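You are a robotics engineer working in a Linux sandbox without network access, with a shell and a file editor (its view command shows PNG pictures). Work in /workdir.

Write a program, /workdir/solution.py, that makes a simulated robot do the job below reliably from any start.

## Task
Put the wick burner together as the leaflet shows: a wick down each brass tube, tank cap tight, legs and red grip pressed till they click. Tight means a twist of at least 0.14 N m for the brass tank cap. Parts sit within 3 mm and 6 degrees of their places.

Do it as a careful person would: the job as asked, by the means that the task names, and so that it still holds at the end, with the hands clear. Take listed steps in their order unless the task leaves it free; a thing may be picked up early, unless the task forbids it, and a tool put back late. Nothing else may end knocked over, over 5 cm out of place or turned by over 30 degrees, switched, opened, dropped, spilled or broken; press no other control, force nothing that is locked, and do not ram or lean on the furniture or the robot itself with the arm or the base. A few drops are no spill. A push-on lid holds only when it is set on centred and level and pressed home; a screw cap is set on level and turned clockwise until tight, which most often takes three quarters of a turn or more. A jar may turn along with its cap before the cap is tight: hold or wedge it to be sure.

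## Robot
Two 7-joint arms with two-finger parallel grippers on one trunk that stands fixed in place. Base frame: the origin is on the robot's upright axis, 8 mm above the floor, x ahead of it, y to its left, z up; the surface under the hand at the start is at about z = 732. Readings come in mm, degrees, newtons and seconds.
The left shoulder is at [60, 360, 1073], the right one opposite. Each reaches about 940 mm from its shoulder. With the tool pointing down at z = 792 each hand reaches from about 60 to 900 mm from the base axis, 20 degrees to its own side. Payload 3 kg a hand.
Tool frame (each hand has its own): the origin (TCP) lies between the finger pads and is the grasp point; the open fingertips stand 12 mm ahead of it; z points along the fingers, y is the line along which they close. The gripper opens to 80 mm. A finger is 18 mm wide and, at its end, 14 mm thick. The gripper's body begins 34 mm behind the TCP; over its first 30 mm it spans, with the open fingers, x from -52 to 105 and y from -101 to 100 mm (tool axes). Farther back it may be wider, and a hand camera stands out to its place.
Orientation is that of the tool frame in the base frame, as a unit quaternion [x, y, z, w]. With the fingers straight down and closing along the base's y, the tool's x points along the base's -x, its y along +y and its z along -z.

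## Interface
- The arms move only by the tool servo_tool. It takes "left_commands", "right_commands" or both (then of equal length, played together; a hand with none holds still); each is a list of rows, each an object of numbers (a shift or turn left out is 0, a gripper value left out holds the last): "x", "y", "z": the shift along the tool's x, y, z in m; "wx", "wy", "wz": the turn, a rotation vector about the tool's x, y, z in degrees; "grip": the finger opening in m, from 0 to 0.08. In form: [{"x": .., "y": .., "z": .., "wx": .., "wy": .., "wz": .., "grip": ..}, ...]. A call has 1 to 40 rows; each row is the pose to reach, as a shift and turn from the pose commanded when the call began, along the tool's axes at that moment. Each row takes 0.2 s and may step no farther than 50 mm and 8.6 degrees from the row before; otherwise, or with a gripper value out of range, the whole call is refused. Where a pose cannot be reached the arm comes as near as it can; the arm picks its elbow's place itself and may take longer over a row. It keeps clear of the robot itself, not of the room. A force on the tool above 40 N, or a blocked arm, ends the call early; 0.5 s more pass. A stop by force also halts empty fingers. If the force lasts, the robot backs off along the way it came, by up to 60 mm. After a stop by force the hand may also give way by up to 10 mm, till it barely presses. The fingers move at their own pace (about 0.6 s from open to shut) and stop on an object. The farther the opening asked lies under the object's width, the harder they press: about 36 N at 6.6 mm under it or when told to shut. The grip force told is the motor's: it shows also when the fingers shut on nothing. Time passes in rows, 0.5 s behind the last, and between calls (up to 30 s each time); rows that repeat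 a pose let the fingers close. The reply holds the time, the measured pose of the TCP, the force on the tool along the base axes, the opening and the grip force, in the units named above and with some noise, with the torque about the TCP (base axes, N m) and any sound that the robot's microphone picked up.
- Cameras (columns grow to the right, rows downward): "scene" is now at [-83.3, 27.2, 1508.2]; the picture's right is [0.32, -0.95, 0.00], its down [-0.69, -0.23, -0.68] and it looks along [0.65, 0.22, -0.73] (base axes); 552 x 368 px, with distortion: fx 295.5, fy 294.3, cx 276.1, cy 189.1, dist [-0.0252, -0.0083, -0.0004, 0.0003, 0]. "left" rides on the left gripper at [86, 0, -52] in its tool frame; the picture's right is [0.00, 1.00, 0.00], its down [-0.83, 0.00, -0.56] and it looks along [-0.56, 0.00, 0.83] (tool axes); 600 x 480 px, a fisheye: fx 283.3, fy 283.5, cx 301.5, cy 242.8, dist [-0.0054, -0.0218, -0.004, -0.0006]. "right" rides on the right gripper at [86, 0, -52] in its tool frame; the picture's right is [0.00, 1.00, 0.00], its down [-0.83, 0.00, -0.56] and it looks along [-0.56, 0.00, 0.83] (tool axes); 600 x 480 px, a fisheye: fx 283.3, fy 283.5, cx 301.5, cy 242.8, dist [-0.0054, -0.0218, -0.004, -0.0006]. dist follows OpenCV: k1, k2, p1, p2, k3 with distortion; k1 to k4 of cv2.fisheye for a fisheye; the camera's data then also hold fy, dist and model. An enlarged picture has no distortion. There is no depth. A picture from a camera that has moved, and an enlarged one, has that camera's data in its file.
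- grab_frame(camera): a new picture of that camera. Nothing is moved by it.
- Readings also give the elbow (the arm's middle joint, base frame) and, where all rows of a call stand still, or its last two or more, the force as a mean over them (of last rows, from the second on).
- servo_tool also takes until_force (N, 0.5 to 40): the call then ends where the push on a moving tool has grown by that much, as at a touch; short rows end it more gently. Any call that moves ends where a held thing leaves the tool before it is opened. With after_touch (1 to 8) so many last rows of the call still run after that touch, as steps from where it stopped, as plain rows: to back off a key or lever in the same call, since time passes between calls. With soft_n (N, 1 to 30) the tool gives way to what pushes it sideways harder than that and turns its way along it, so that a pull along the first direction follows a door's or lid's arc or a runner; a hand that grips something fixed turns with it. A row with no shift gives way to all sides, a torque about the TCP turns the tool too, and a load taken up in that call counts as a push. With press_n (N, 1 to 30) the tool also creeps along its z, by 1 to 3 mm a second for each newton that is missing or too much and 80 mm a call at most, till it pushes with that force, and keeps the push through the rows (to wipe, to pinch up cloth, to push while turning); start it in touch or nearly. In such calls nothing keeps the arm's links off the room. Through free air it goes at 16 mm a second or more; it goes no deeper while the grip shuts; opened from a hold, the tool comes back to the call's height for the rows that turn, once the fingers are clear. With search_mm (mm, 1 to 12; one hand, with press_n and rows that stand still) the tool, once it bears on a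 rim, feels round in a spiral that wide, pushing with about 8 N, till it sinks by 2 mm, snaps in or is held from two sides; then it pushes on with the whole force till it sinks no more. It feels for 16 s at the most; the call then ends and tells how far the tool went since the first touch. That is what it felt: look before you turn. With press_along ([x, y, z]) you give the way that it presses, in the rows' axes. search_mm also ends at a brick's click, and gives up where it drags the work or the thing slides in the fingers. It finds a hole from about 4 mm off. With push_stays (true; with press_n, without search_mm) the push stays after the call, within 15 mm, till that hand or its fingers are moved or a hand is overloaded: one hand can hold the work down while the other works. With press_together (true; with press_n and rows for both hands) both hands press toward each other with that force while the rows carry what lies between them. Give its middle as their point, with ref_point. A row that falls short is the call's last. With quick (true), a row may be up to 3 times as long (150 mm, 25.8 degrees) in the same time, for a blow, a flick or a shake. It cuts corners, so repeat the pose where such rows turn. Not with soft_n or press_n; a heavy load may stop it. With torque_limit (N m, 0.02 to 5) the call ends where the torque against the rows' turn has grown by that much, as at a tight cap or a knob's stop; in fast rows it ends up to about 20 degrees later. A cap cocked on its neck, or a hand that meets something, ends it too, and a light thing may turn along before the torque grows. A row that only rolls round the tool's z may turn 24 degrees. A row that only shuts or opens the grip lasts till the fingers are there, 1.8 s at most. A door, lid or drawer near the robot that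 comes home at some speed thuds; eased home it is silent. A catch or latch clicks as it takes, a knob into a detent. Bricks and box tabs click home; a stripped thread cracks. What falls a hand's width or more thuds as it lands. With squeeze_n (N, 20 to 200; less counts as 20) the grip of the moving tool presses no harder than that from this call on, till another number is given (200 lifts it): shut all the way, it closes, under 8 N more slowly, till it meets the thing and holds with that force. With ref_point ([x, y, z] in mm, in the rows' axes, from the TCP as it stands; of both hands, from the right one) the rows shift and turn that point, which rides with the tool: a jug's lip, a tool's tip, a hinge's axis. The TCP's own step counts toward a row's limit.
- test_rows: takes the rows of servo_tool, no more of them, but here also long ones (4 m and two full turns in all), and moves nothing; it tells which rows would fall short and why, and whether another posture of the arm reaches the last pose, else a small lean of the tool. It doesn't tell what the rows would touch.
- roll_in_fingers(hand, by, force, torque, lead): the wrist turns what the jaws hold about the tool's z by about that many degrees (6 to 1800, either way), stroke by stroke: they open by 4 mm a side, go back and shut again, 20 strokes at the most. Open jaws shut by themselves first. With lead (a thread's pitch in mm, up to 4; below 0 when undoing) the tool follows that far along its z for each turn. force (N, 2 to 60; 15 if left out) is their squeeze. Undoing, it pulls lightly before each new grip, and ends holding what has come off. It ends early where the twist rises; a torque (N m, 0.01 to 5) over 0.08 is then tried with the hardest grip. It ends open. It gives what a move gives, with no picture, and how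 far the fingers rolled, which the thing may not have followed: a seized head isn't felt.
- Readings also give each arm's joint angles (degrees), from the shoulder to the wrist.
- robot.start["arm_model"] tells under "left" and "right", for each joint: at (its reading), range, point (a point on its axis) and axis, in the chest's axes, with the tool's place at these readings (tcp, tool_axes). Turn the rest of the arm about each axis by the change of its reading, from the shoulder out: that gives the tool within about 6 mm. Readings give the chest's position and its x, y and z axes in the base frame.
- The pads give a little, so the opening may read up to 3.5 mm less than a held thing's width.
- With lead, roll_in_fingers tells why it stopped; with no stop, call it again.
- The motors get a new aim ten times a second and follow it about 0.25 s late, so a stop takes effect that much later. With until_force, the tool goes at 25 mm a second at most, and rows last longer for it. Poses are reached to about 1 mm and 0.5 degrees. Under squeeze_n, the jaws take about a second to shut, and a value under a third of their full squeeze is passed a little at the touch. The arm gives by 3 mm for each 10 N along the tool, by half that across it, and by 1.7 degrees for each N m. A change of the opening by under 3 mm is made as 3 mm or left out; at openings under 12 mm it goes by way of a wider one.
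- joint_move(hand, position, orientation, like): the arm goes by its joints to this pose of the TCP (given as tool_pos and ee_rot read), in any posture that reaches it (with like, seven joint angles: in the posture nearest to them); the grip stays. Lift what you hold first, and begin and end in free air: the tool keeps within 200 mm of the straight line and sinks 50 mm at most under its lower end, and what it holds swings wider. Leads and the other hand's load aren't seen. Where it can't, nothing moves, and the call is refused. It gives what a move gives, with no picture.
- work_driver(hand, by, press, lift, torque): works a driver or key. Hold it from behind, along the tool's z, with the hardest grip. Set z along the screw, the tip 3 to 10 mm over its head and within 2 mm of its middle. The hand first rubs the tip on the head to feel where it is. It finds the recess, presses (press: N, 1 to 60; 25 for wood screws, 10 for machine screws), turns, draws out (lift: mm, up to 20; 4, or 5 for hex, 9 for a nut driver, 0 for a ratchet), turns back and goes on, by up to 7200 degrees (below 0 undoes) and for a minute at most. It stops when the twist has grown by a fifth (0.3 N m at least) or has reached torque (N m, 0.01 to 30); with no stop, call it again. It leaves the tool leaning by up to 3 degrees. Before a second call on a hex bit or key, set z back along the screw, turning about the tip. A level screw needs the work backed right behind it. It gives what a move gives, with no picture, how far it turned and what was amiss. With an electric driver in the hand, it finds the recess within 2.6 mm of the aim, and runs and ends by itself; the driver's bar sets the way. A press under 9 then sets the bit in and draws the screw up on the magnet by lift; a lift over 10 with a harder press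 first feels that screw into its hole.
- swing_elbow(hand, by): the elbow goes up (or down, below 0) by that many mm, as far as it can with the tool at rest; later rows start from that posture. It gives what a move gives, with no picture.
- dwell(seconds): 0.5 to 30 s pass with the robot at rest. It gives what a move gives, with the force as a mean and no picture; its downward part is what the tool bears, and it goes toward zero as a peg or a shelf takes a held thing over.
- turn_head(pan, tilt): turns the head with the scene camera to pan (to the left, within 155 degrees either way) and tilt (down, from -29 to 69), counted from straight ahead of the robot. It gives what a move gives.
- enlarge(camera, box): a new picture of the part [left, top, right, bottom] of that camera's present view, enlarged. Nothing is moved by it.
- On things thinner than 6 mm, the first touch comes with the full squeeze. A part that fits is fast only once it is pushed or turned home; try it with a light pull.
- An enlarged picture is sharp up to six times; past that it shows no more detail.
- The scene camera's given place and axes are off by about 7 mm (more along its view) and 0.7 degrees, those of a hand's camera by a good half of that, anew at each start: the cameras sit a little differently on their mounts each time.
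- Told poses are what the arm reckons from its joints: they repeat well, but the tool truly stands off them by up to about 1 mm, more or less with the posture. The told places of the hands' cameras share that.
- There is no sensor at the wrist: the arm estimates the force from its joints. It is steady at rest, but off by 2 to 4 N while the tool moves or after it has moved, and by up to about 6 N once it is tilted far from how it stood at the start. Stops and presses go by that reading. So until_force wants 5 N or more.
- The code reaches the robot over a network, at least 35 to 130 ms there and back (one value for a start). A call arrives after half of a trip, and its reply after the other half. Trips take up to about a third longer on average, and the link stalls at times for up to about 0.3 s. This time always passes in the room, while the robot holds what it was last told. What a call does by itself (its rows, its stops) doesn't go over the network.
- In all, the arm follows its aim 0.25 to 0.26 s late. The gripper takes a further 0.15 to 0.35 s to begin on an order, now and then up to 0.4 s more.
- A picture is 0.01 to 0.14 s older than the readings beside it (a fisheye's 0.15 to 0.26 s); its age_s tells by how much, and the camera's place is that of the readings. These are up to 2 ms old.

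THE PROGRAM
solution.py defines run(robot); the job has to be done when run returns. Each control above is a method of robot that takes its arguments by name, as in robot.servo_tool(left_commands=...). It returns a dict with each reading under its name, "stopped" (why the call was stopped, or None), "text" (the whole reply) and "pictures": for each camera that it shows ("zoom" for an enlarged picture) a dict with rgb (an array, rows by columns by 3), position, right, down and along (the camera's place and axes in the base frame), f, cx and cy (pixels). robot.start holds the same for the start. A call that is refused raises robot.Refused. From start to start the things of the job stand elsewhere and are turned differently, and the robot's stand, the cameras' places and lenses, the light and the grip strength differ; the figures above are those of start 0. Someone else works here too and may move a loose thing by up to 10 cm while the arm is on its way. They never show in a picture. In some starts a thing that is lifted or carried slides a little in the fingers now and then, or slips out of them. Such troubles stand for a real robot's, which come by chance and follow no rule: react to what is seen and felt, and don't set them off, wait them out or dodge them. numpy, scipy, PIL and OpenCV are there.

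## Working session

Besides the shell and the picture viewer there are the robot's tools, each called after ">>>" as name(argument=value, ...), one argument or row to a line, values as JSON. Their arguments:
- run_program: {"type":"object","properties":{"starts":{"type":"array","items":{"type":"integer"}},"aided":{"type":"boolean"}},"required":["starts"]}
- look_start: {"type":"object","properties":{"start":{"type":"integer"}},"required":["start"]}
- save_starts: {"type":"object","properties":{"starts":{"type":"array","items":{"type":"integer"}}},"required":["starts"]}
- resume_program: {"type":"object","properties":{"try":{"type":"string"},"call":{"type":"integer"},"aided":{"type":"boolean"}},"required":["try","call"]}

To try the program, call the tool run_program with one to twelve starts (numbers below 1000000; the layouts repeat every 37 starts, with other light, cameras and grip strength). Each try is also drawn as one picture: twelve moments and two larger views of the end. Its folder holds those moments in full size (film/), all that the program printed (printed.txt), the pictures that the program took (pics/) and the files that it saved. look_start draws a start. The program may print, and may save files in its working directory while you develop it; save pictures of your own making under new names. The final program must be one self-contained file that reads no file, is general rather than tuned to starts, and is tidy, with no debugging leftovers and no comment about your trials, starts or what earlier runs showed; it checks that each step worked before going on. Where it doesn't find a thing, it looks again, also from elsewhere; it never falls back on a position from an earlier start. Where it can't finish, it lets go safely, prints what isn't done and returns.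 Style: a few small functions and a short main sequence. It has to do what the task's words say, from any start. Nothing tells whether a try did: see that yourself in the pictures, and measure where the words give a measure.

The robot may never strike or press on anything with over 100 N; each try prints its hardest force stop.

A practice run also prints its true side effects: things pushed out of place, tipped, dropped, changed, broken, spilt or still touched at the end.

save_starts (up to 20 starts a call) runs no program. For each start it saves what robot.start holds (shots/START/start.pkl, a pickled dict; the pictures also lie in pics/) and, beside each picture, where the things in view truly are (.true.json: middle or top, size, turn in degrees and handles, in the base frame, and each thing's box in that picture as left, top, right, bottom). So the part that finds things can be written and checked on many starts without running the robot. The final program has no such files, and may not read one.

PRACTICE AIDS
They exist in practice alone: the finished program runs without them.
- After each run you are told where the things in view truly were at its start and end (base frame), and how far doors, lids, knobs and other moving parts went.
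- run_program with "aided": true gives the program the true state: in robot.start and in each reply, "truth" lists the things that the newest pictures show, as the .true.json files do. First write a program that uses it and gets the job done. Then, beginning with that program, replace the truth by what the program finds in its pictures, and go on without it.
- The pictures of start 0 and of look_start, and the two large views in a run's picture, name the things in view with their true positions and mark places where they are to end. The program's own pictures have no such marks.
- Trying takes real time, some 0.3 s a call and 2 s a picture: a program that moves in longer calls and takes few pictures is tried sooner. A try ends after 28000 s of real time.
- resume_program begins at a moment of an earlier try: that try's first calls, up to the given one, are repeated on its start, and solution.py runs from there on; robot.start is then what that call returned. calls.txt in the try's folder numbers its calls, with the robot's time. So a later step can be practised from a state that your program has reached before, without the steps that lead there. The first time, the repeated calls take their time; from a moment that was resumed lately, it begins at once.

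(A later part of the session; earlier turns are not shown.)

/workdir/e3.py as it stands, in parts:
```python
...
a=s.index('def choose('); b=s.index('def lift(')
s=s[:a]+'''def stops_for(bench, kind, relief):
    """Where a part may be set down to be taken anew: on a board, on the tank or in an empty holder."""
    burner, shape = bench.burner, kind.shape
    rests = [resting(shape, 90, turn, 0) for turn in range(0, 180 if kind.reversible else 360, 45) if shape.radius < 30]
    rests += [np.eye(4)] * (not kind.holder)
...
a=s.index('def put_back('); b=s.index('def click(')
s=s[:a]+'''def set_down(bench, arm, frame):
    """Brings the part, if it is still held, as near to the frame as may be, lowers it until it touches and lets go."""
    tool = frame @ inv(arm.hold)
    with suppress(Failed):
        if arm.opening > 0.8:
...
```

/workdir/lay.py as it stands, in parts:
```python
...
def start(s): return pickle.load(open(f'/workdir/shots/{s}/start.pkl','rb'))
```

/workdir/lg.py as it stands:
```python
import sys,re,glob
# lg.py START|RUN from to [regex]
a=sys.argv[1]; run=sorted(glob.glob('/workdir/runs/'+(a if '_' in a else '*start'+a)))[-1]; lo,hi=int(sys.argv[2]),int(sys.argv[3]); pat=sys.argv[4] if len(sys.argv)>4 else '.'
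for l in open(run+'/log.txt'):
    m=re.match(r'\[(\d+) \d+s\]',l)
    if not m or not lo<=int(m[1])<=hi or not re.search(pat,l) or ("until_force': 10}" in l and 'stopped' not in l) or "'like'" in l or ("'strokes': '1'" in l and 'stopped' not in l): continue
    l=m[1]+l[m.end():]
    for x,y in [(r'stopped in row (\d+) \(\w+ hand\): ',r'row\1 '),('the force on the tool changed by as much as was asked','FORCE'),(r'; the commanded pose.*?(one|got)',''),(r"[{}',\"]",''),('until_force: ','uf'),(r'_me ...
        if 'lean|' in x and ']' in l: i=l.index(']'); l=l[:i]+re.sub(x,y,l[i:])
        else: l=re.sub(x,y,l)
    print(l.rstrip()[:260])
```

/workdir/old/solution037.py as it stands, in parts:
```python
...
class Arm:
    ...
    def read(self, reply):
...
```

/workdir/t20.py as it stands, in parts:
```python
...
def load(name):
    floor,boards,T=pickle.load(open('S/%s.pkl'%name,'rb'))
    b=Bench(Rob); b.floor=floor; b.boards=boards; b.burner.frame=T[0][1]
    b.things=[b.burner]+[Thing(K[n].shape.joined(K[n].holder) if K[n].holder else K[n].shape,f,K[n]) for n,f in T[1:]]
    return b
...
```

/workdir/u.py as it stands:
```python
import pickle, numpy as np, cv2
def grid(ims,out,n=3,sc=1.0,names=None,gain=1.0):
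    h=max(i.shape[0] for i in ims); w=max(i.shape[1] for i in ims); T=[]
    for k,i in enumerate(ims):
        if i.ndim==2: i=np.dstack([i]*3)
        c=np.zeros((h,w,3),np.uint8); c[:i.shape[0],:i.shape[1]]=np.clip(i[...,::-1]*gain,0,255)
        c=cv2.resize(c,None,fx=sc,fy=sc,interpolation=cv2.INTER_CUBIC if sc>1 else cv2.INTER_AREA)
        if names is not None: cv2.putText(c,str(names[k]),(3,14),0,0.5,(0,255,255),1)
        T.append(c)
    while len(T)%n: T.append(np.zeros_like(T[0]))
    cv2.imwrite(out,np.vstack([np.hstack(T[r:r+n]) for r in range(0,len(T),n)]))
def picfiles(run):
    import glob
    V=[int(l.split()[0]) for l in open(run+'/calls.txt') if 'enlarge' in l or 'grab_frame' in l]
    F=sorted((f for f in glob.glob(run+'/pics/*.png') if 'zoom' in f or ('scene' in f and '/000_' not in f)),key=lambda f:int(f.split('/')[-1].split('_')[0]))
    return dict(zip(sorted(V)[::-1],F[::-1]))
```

View /workdir/v/a.png

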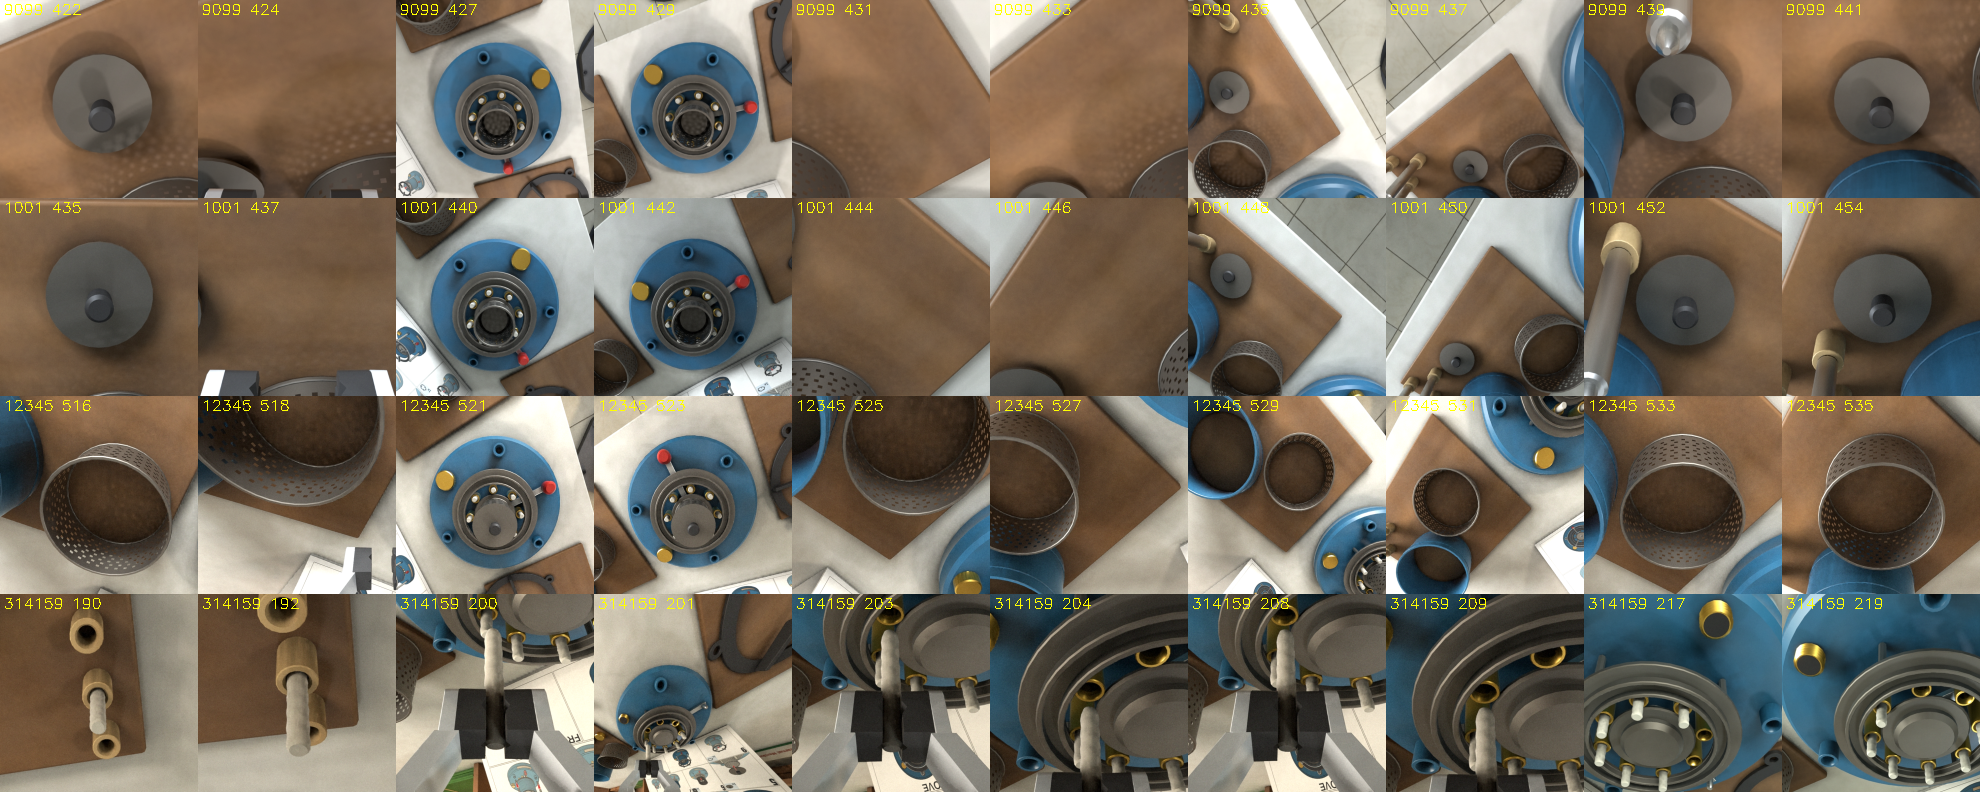

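```bash
cd /workdir; sed -n '443,456p' runs/037_start9099/calls.txt | tr '\n' ';'; echo; cat > t41.py <<'E'
from u import *
import cv2,numpy as np
d='runs/037_start9099'; P=picfiles(d); ks=[k for k in sorted(P) if k>442][:12]
grid([np.clip(cv2.imread(P[k])[...,::-1]*1.25,0,255).astype(np.uint8) for k in ks],'v/a.png',6,0.5,[str(k) for k in ks])
E
python3 t41.py && echo ok; python3 - <<'E'
import glob,re
for d in sorted(glob.glob('/workdir/runs/037_*')):
    L=[l.split() for l in open(d+'/calls.txt') if l[0].isdigit()]
    s=''.join({'servo_tool':'s','enlarge':'E','test_rows':'T','joint_move':'j','roll_in_fingers':'R'}.get(l[3],'?') for l in L)
    cuts=[m.start() for m in re.finditer('TT+',s)]+[len(s)]
    print(d.split('start')[1],len(cuts)-1,[(L[a][0],s[a:b]) for a,b in zip(cuts,cuts[1:]) if 'EEsEE' not in s[a:b]])
E
```

```text
443 1074.2 s test_rows;444 1079.3 s servo_tool;445 1079.4 s enlarge;446 1085.7 s servo_tool;447 1085.8 s enlarge;448 1087.1 s servo_tool;449 1089.6 s servo_tool;450 1091.1 s servo_tool;451 1093.7 s servo_tool;452 1093.7 s enlarge;453 1097.0 s servo_tool;454 1097.1 s enlarge;455 1123.2 s servo_tool;456 1123.2 s enlarge;
ok
1001 19 [('432', 'TTsEsEssEsEsEsEsEsEsEsE')]
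12345 21 [('279', 'TTsEsEssssEsEsEsTEsjsEsTEsj'), ('385', 'TTssEsEssssssssssssEsEsEsEsj'), ('513', 'TTsEsEssEsEsEsEsEsEsEsE')]
2003 18 []
3010 18 []
314159 18 []
4020 20 [('281', 'TTsEsEssssEsEsEsTEsjsEsE'), ('383', 'TTssEsEssssssssssssEsEsEsEsj')]
5033 18 []
6048 18 []
67890 18 []
7064 18 []
8081 18 []
9099 20 [('419', 'TTsEsEssEsEsEsEsEsEsEsE'), ('442', 'TTsEsEssssEsEsEsEsEsE')]
```

View /workdir/v/a.png

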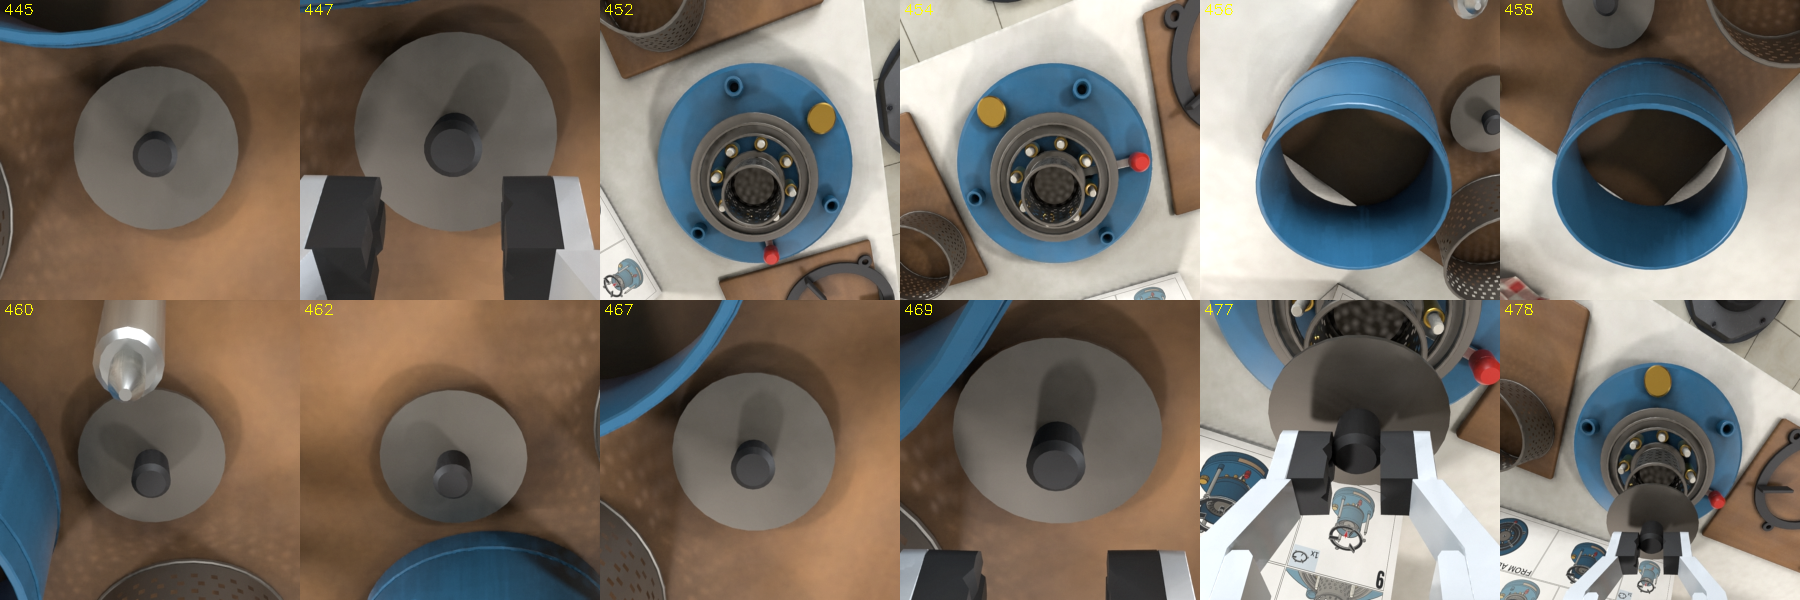

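```bash
cd /workdir; python3 lg.py 035_start40021 270 420 'plan|SETBACK|uf7|until_force.: 7|r16|r10' | cut -c1-190
```

```text
270 l t541 uf7 [808.0 76.3 794.4] F [1.1 -0.8 1.2] op 15.6 0.0
282 l t564 uf7 [590.2 -288.6 843.3] F [-0.7 0.1 0.7] op 6.4 22.4
292 plan tank cap cost 16 hop 5+1 right w31 weak0 tilts [10 10]
298 o073 r16 [0.88] [450.0 -400.6 738.9] lean 0.5 d [0.6 -0.2 -1.4] rot [-0. -0. -0.]
300 o074 r16 [0.85 0.91] [449.8 -400.7 739.3] lean 0.5 d [-0.2 -0.1 0.3] rot [0. 0. 0.]
302 r t599 uf7 [451.2 -400.6 758.8] F [2.7 -1.3 1.8] op 40.0 0.0
308 o075_hold r16 [0.84] [655.9 -412.6 865.3] lean 0.7 d [-0.3 -1.0 0.2] rot [-0.7 0.0 0.]
311 o077_hold r16 [0.88] [654.7 -413.6 811.7] lean 0.4 d [-0.3 -0.2 -0.0] rot [-0.2 0.1 0.]
314 r t620 uf7 [657.8 -414.1 814.5] F [0.5 -2.2 0.9] op 29.5 36.9 stopped: row7 FORCE
372 o085_confirm r16 [0.79 0.76] [651.5 -414.7 788.1] lean 0.6
372 plan red grip cost 61 hop 17+5 right w20 weak6 tilts [1 0] stop [-232. -75. 20.] lean 90
378 o086 r10 [0.74] [488.9 -434.7 746.4] lean 90.6 d [0.5 0.9 -4.2] rot [0.0 -0. 1.1]
380 o087 r10 [0.51 0.86] [489.1 -435.3 749.5] lean 90.5 d [0.1 -0.6 3.1] rot [0.1 -0.0 -0.1]
382 r t890 uf7 [496.7 -419.3 757.5] F [0.0 -1.5 0.0] op 29.0 0.0
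399 o089_inspect r10 [0.76 0.74] [608.0 -75.1 760.6] lean 90.4
399 plan red grip cost 33 hop 8+15 left w20 weak0 tilts [-20 70]
403 plan red grip cost 35 hop 8+17 left w20 weak0 tilts [-20 70]
407 o090 r10 [0.79] [608.8 -75.4 758.6] lean 90.1 d [0.8 -0.3 -2.0] rot [0.3 -0. 0.5]
409 o091 r10 [0.61 0.79] [608.5 -74.7 760.0] lean 89.2 d [-0.3 0.7 1.4] rot [0.9 -0. -0.1]
411 l t954 uf7 [609.4 -58.1 767.5] F [-0.4 0.3 0.9] op 29.3 0.1
418 o092_hold r10 [0.73] [526.6 -293.8 886.4] lean 0.3 d [-0.3 0.0 0.8] rot [0.2 0.2 -0.]
```

```bash
cd /workdir; sed -n '279,292p' runs/037_start12345/calls.txt | tr '\n' ';'; echo; sed -n '281,294p' runs/037_start4020/calls.txt | tr '\n' ';'; echo; sed -n '296,304p' runs/035_start40021/calls.txt | tr '\n' ';'; cat > t41.py <<'E'
from u import *
import cv2,numpy as np,json
ims=[];N=[]
for s,a in (('12345',279),('4020',281)):
    P=picfiles('runs/037_start'+s); ks=[k for k in sorted(P) if k>a][:10]
    for k in ks[:2]+ks[4:5]+ks[6:7]+ks[8:10]:
        ims.append(np.clip(cv2.imread(P[k])[...,::-1]*1.1,0,255).astype(np.uint8)); N.append('%s %d'%(s,k))
        j=json.load(open(P[k][:-3]+'json')); print(s,k,j['position'],np.round(j['right'],2),np.round(j['along'],2))
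grid(ims,'v/a.png',6,0.5,N)
E
python3 t41.py && echo ok
```

```text
279 554.2 s test_rows;280 554.3 s test_rows;281 556.2 s servo_tool;282 556.3 s enlarge;283 562.6 s servo_tool;284 562.7 s enlarge;285 564.0 s servo_tool;286 567.0 s servo_tool;287 568.4 s servo_tool;288 570.6 s servo_tool;289 570.7 s enlarge;290 574.0 s servo_tool;291 574.1 s enlarge;292 594.4 s servo_tool;
281 558.5 s test_rows;282 558.6 s test_rows;283 560.3 s servo_tool;284 560.4 s enlarge;285 566.7 s servo_tool;286 566.8 s enlarge;287 568.0 s servo_tool;288 571.2 s servo_tool;289 572.6 s servo_tool;290 574.8 s servo_tool;291 574.8 s enlarge;292 578.2 s servo_tool;293 578.3 s enlarge;294 598.8 s servo_tool;
296 586.3 s test_rows;297 588.1 s servo_tool;298 588.2 s enlarge;299 594.6 s servo_tool;300 594.7 s enlarge;301 596.0 s servo_tool;302 599.4 s servo_tool;303 601.4 s servo_tool;304 602.8 s servo_tool;12345 282 [373.3, -392.9, 1004.9] [ 0.09  1.   -0.02] [ 0.43 -0.05 -0.9 ]
12345 284 [373.6, -393.2, 871.5] [ 0.09  1.   -0.02] [ 0.43 -0.05 -0.9 ]
12345 293 [340.4, -489.9, 990.6] [-0.63  0.78 -0.  ] [ 0.54  0.44 -0.72]
12345 300 [381.4, -509.4, 992.5] [-0.59  0.8  -0.01] [ 0.56  0.41 -0.72]
12345 309 [381.9, -426.5, 1006.0] [-0.34  0.94 -0.  ] [ 0.39  0.14 -0.91]
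12345 311 [380.1, -425.8, 873.1] [-0.34  0.94 -0.  ] [ 0.39  0.14 -0.91]
4020 284 [375.2, -401.1, 1008.5] [-0.  1. -0.] [ 0.41 -0.   -0.91]
4020 286 [376.8, -402.0, 875.0] [-0.  1. -0.] [ 0.41 -0.   -0.91]
4020 295 [341.5, -490.4, 992.3] [-0.63  0.78 -0.  ] [ 0.54  0.44 -0.71]
4020 302 [381.8, -508.5, 994.3] [-0.6  0.8 -0. ] [ 0.56  0.42 -0.72]
4020 308 [381.2, -427.3, 1010.1] [-0.35  0.94  0.  ] [ 0.39  0.15 -0.91]
4020 310 [381.6, -425.4, 874.6] [-0.34  0.94  0.  ] [ 0.39  0.15 -0.91]
ok
```

View /workdir/v/a.png

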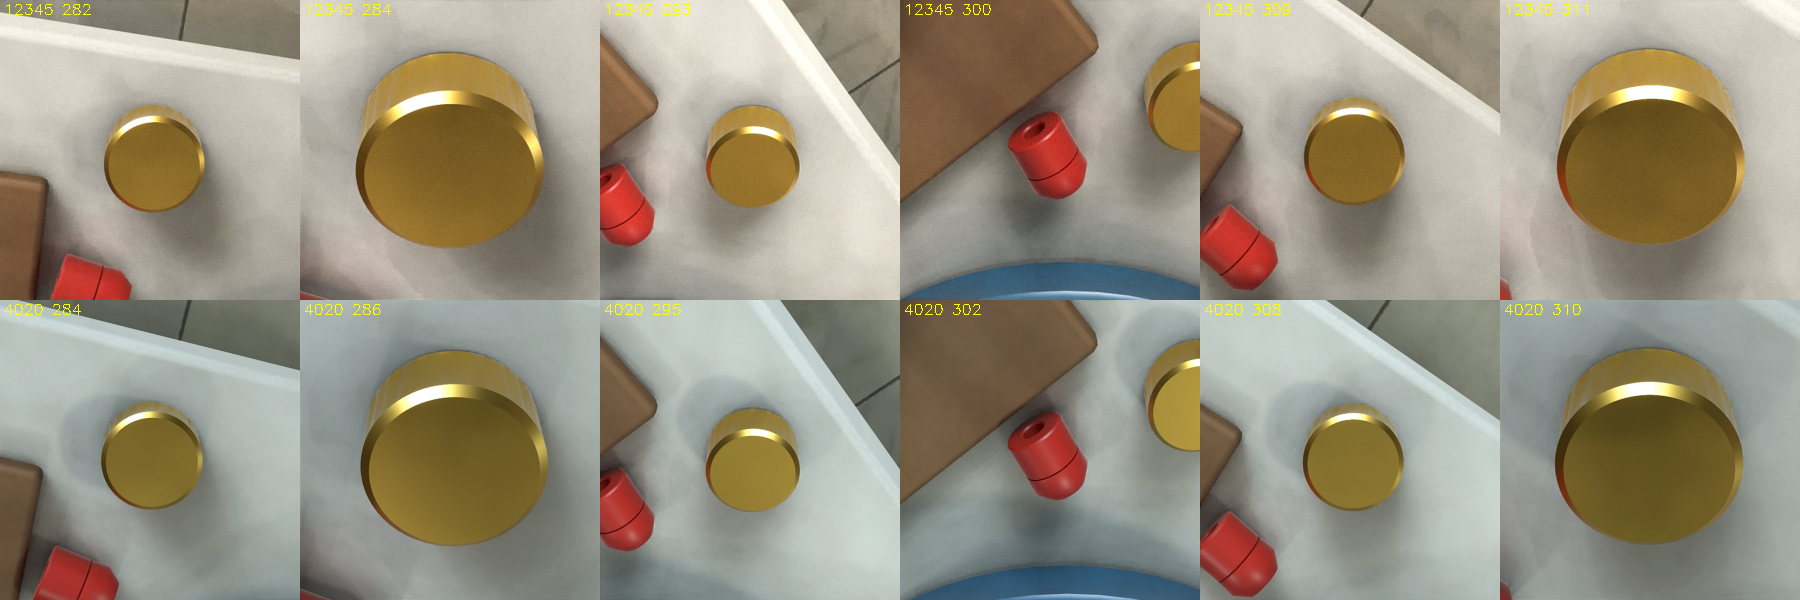

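```bash
cd /workdir; cat > solution.py <<'E'
def run(robot):
    s = robot.start
    print(s.get("stopped"))
    h = min(("left", "right"), key=lambda h: s[h + "_tool_pos"][2])
    print(h, s[h + "_tool_pos"], s[h + "_wrist_force"], s[h + "_ft_torque"], s[h + "_ee_rot"], s[h + "_opening"])
    r = robot.dwell(seconds=1)
    print("rest", r[h + "_tool_pos"], r[h + "_wrist_force"], r[h + "_ft_torque"])
    for _ in range(3):
        r = robot.servo_tool(**{h + "_commands": [{"z": 0.001}, {"z": 0.002}, {"z": 0.002}, {"z": 0.002}]})
        print("down", r[h + "_tool_pos"], r[h + "_wrist_force"], r[h + "_ft_torque"])
E
```

```text
(no output)
```

>>> resume_program(
  try="037_start12345",
  call=286,
)

```text
start 12345: the program ran to its end; ended at 573 s after 4 calls; force stops 0; side effects: stove bits is still touched; picture: runs/038_start12345/film.png
truly, at the start (base frame, mm): wick burner tank middle [627.0, -316.0, 787.0], turned -103.0 degrees; cotton wick middle [607.0, 122.0, 778.0], turned -13.0 degrees; cotton wick middle [636.0, 116.0, 778.0], turned -13.0 degrees; cotton wick middle [665.0, 109.0, 778.0], turned -13.0 degrees; cotton wick middle [694.0, 102.0, 778.0], turned -13.0 degrees; cotton wick middle [723.0, 95.0, 778.0], turned -13.0 degrees; cotton wick middle [753.0, 88.0, 778.0], turned -13.0 degrees; cotton wick middle [782.0, 81.0, 778.0], turned -13.0 degrees; cotton wick middle [811.0, 74.0, 778.0], turned -13.0 degrees; small pierced sleeve middle [473.0, -598.0, 785.0], turned 167.0 degrees; large pierced sleeve middle [610.0, -538.0, 785.0], turned 167.0 degrees; burner jacket middle [574.0, -684.0, 797.0], turned 167.0 degrees; flame spreader middle [485.0, -524.0, 767.0], turned 167.0 degrees; pan ring middle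 [735.0, -80.0, 765.0], turned -21.0 degrees; burner leg middle [413.0, -702.0, 831.0], turned 167.0 degrees; burner leg middle [461.0, -713.0, 831.0], turned 167.0 degrees
truly, at the end (base frame, mm): wick burner tank middle [627.0, -316.0, 787.0], turned -103.0 degrees; cotton wick middle [602.0, -351.0, 817.0], turned -6.0 degrees; cotton wick middle [633.0, -359.0, 817.0], turned -57.0 degrees; cotton wick middle [669.0, -309.0, 817.0], turned -47.0 degrees; cotton wick middle [662.0, -341.0, 817.0], turned -34.0 degrees; cotton wick middle [585.0, -323.0, 817.0], turned -34.0 degrees; cotton wick middle [652.0, -281.0, 817.0], turned -50.0 degrees; cotton wick middle [619.0, -274.0, 817.0], turned -51.0 degrees; cotton wick middle [592.0, -291.0, 817.0], turned -47.0 degrees; small pierced sleeve middle [473.0, -598.0, 785.0], turned 167.0 degrees; large pierced sleeve middle [610.0, -538.0, 785.0], turned 167.0 degrees; burner jacket middle [574.0, -684.0, 797.0], turned 167.0 degrees; flame spreader middle [485.0, -524.0, 767.0], turned 167.0 degrees; pan ring middle [735.0, -80.0, 765.0], turned -21.0 degrees; burner leg middle [413.0, -702.0, 831.0], turned 167.0 degrees; burner leg middle [461.0, -713.0, 831.0], turned 167.0 degrees
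stopped in row 12 (right hand): the force on the tool changed by as much as was asked; the commanded pose now lies on the row's line, as far along as the tool got
right [451.3, -399.9, 766.0] [-1.4, -1.2, 0.0] [0.2, -0.19, 0.03] [0.044, 0.996, -0.005, -0.075] 39.8
rest [451.3, -399.9, 766.1] [-1.7, -1.3, -0.1] [0.21, -0.2, 0.02]
down [451.4, -399.8, 765.7] [-2.9, -0.6, 4.6] [0.05, -0.2, 0.01]
down [451.4, -399.8, 765.5] [-3.1, -0.4, 9.4] [-0.1, -0.21, 0.0]
down [451.4, -399.8, 765.3] [-4.1, -0.1, 12.1] [-0.22, -0.2, -0.04]
```

>>> resume_program(
  try="037_start9099",
  call=449,
)

```text
start 9099: the program ran to its end; ended at 1095 s after 4 calls; force stops 0; side effects: stove outer is still touched; picture: runs/039_start9099/film.png
truly, at the start (base frame, mm): wick burner tank middle [689.0, -43.0, 781.0], turned 175.0 degrees; cotton wick middle [572.0, 374.0, 772.0], turned 0.0 degrees; cotton wick middle [602.0, 374.0, 772.0], turned 0.0 degrees; cotton wick middle [632.0, 374.0, 772.0], turned 0.0 degrees; cotton wick middle [662.0, 374.0, 772.0], turned 0.0 degrees; cotton wick middle [692.0, 374.0, 772.0], turned 0.0 degrees; cotton wick middle [722.0, 374.0, 772.0], turned 0.0 degrees; cotton wick middle [752.0, 374.0, 772.0], turned 0.0 degrees; cotton wick middle [782.0, 374.0, 772.0], turned 0.0 degrees; small pierced sleeve middle [611.0, -350.0, 779.0], turned 180.0 degrees; large pierced sleeve middle [732.0, -261.0, 779.0], turned 180.0 degrees; burner jacket middle [755.0, -421.0, 791.0], turned 20.0 degrees; flame spreader middle [607.0, -275.0, 761.0], turned 180.0 degrees; pan ring middle [634.0, 220.0, 759.0], turned -95.0 degrees; burner leg middle [575.0, -465.0, 825.0], turned 180.0 degrees; burner leg middle [625.0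, -465.0, 825.0], turned 180.0 degrees
truly, at the end (base frame, mm): wick burner tank middle [688.0, -42.0, 781.0], turned 175.0 degrees; cotton wick middle [668.0, -80.0, 810.0], turned -36.0 degrees; cotton wick middle [708.0, -4.0, 810.0], turned -26.0 degrees; cotton wick middle [725.0, -62.0, 810.0], turned -59.0 degrees; cotton wick middle [701.0, -83.0, 810.0], turned -33.0 degrees; cotton wick middle [729.0, -30.0, 810.0], turned -16.0 degrees; cotton wick middle [647.0, -55.0, 810.0], turned -35.0 degrees; cotton wick middle [675.0, -1.0, 810.0], turned -36.0 degrees; cotton wick middle [650.0, -22.0, 810.0], turned -44.0 degrees; small pierced sleeve middle [688.0, -42.0, 849.0], turned -106.0 degrees; large pierced sleeve middle [734.0, -261.0, 779.0], turned 180.0 degrees; burner jacket middle [755.0, -421.0, 791.0], turned 20.0 degrees; flame spreader middle [665.0, -356.0, 761.0], turned -176.0 degrees; pan ring middle [633.0, 219.0, 759.0], turned -95.0 degrees; burner leg middle [575.0, -465.0, 825.0], turned 180.0 degrees; burner leg middle [625.0, -465.0, 825.0], turned 180.0 degrees
stopped in row 10 (right hand): the force on the tool changed by as much as was asked; the commanded pose now lies on the row's line, as far along as the tool got
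right [661.9, -351.9, 788.9] [-3.0, -0.5, 4.0] [0.3, -0.05, 0.08] [0.875, -0.409, 0.235, 0.109] 24.2
rest [661.7, -352.7, 788.7] [-3.0, -0.1, 3.5] [0.28, -0.02, 0.05]
down [662.0, -352.6, 788.3] [-3.2, 0.9, 6.6] [0.44, -0.11, 0.09]
down [664.0, -353.3, 788.1] [-3.3, 1.8, 8.9] [0.49, -0.1, 0.12]
down [664.5, -353.6, 787.9] [-4.1, 0.6, 11.1] [0.66, -0.17, 0.12]
```

>>> resume_program(
  try="037_start314159",
  call=206,
)

```text
start 314159: the program ran to its end; ended at 458 s after 4 calls; force stops 0; side effects: wick is still touched; picture: runs/040_start314159/film.png
truly, at the start (base frame, mm): wick burner tank middle [752.0, -66.0, 781.0], turned -171.0 degrees; cotton wick middle [523.0, 309.0, 772.0], turned 10.0 degrees; cotton wick middle [553.0, 314.0, 772.0], turned 10.0 degrees; cotton wick middle [582.0, 319.0, 772.0], turned 10.0 degrees; cotton wick middle [612.0, 325.0, 772.0], turned 10.0 degrees; cotton wick middle [641.0, 330.0, 772.0], turned 10.0 degrees; cotton wick middle [671.0, 335.0, 772.0], turned 10.0 degrees; cotton wick middle [700.0, 341.0, 772.0], turned 10.0 degrees; cotton wick middle [730.0, 346.0, 772.0], turned 10.0 degrees; small pierced sleeve middle [688.0, -405.0, 779.0], turned -170.0 degrees; large pierced sleeve middle [790.0, -295.0, 779.0], turned -170.0 degrees; burner jacket middle [815.0, -443.0, 791.0], turned -170.0 degrees; flame spreader middle [670.0, -332.0, 760.0], turned -170.0 degrees; pan ring middle [656.0, 164.0, 759.0], turned -170.0 degrees; burner leg middle [674.0, -525.0, 824.0], turned -170.0 degrees; burner leg middle [723.0, -516.0, 824.0], turned -170.0 degrees
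truly, at the end (base frame, mm): wick burner tank middle [752.0, -65.0, 781.0], turned -171.0 degrees; cotton wick middle [794.0, -75.0, 810.0], turned -31.0 degrees; cotton wick middle [774.0, -102.0, 810.0], turned -22.0 degrees; cotton wick middle [742.0, -107.0, 810.0], turned -63.0 degrees; cotton wick middle [612.0, 325.0, 772.0], turned 10.0 degrees; cotton wick middle [641.0, 330.0, 772.0], turned 10.0 degrees; cotton wick middle [762.0, -23.0, 810.0], turned -9.0 degrees; cotton wick middle [717.0, -88.0, 831.0], turned -22.0 degrees; cotton wick middle [789.0, -43.0, 810.0], turned 0.0 degrees; small pierced sleeve middle [688.0, -405.0, 779.0], turned -170.0 degrees; large pierced sleeve middle [790.0, -295.0, 779.0], turned -170.0 degrees; burner jacket middle [815.0, -443.0, 791.0], turned -170.0 degrees; flame spreader middle [670.0, -332.0, 760.0], turned -170.0 degrees; pan ring middle [656.0, 164.0, 759.0], turned -170.0 degrees; burner leg middle [674.0, -525.0, 824.0], turned -170.0 degrees; burner leg middle [723.0, -516.0, 824.0], turned -170.0 degrees
stopped in row 7 (left hand): the force on the tool changed by as much as was asked; the commanded pose now lies on the row's line, as far along as the tool got
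left [714.6, -87.3, 857.0] [0.8, 0.3, -0.7] [-0.06, 0.17, 0.01] [0.264, 0.962, -0.019, 0.073] 6.5
rest [714.8, -87.6, 857.6] [0.0, -0.6, -0.7] [0.1, 0.03, -0.06]
down [714.7, -87.8, 855.4] [-1.3, -1.2, -0.9] [0.19, 0.04, -0.03]
down [714.8, -87.5, 854.3] [-4.3, -0.4, 0.1] [0.23, 0.03, -0.07]
down [715.1, -87.6, 852.0] [-1.7, 1.3, 0.4] [0.07, 0.26, 0.0]
```

```bash
cd /workdir; cp solution.py probe.py; cp old/solution037.py solution.py; md5sum solution.py
```

```text
d48765467b8f6d80b1a5a3c7ca9c330b  solution.py
```

```bash
cd /workdir && md5sum solution.py old/solution037.py && wc -l solution.py && python3 -c "import ast;ast.parse(open('solution.py').read());print('parses')" && grep -n "open(\|truth\|pickle\|imwrite\|\.save(" solution.py | head
```

```text
d48765467b8f6d80b1a5a3c7ca9c330b  solution.py
d48765467b8f6d80b1a5a3c7ca9c330b  old/solution037.py
1272 solution.py
parses
```

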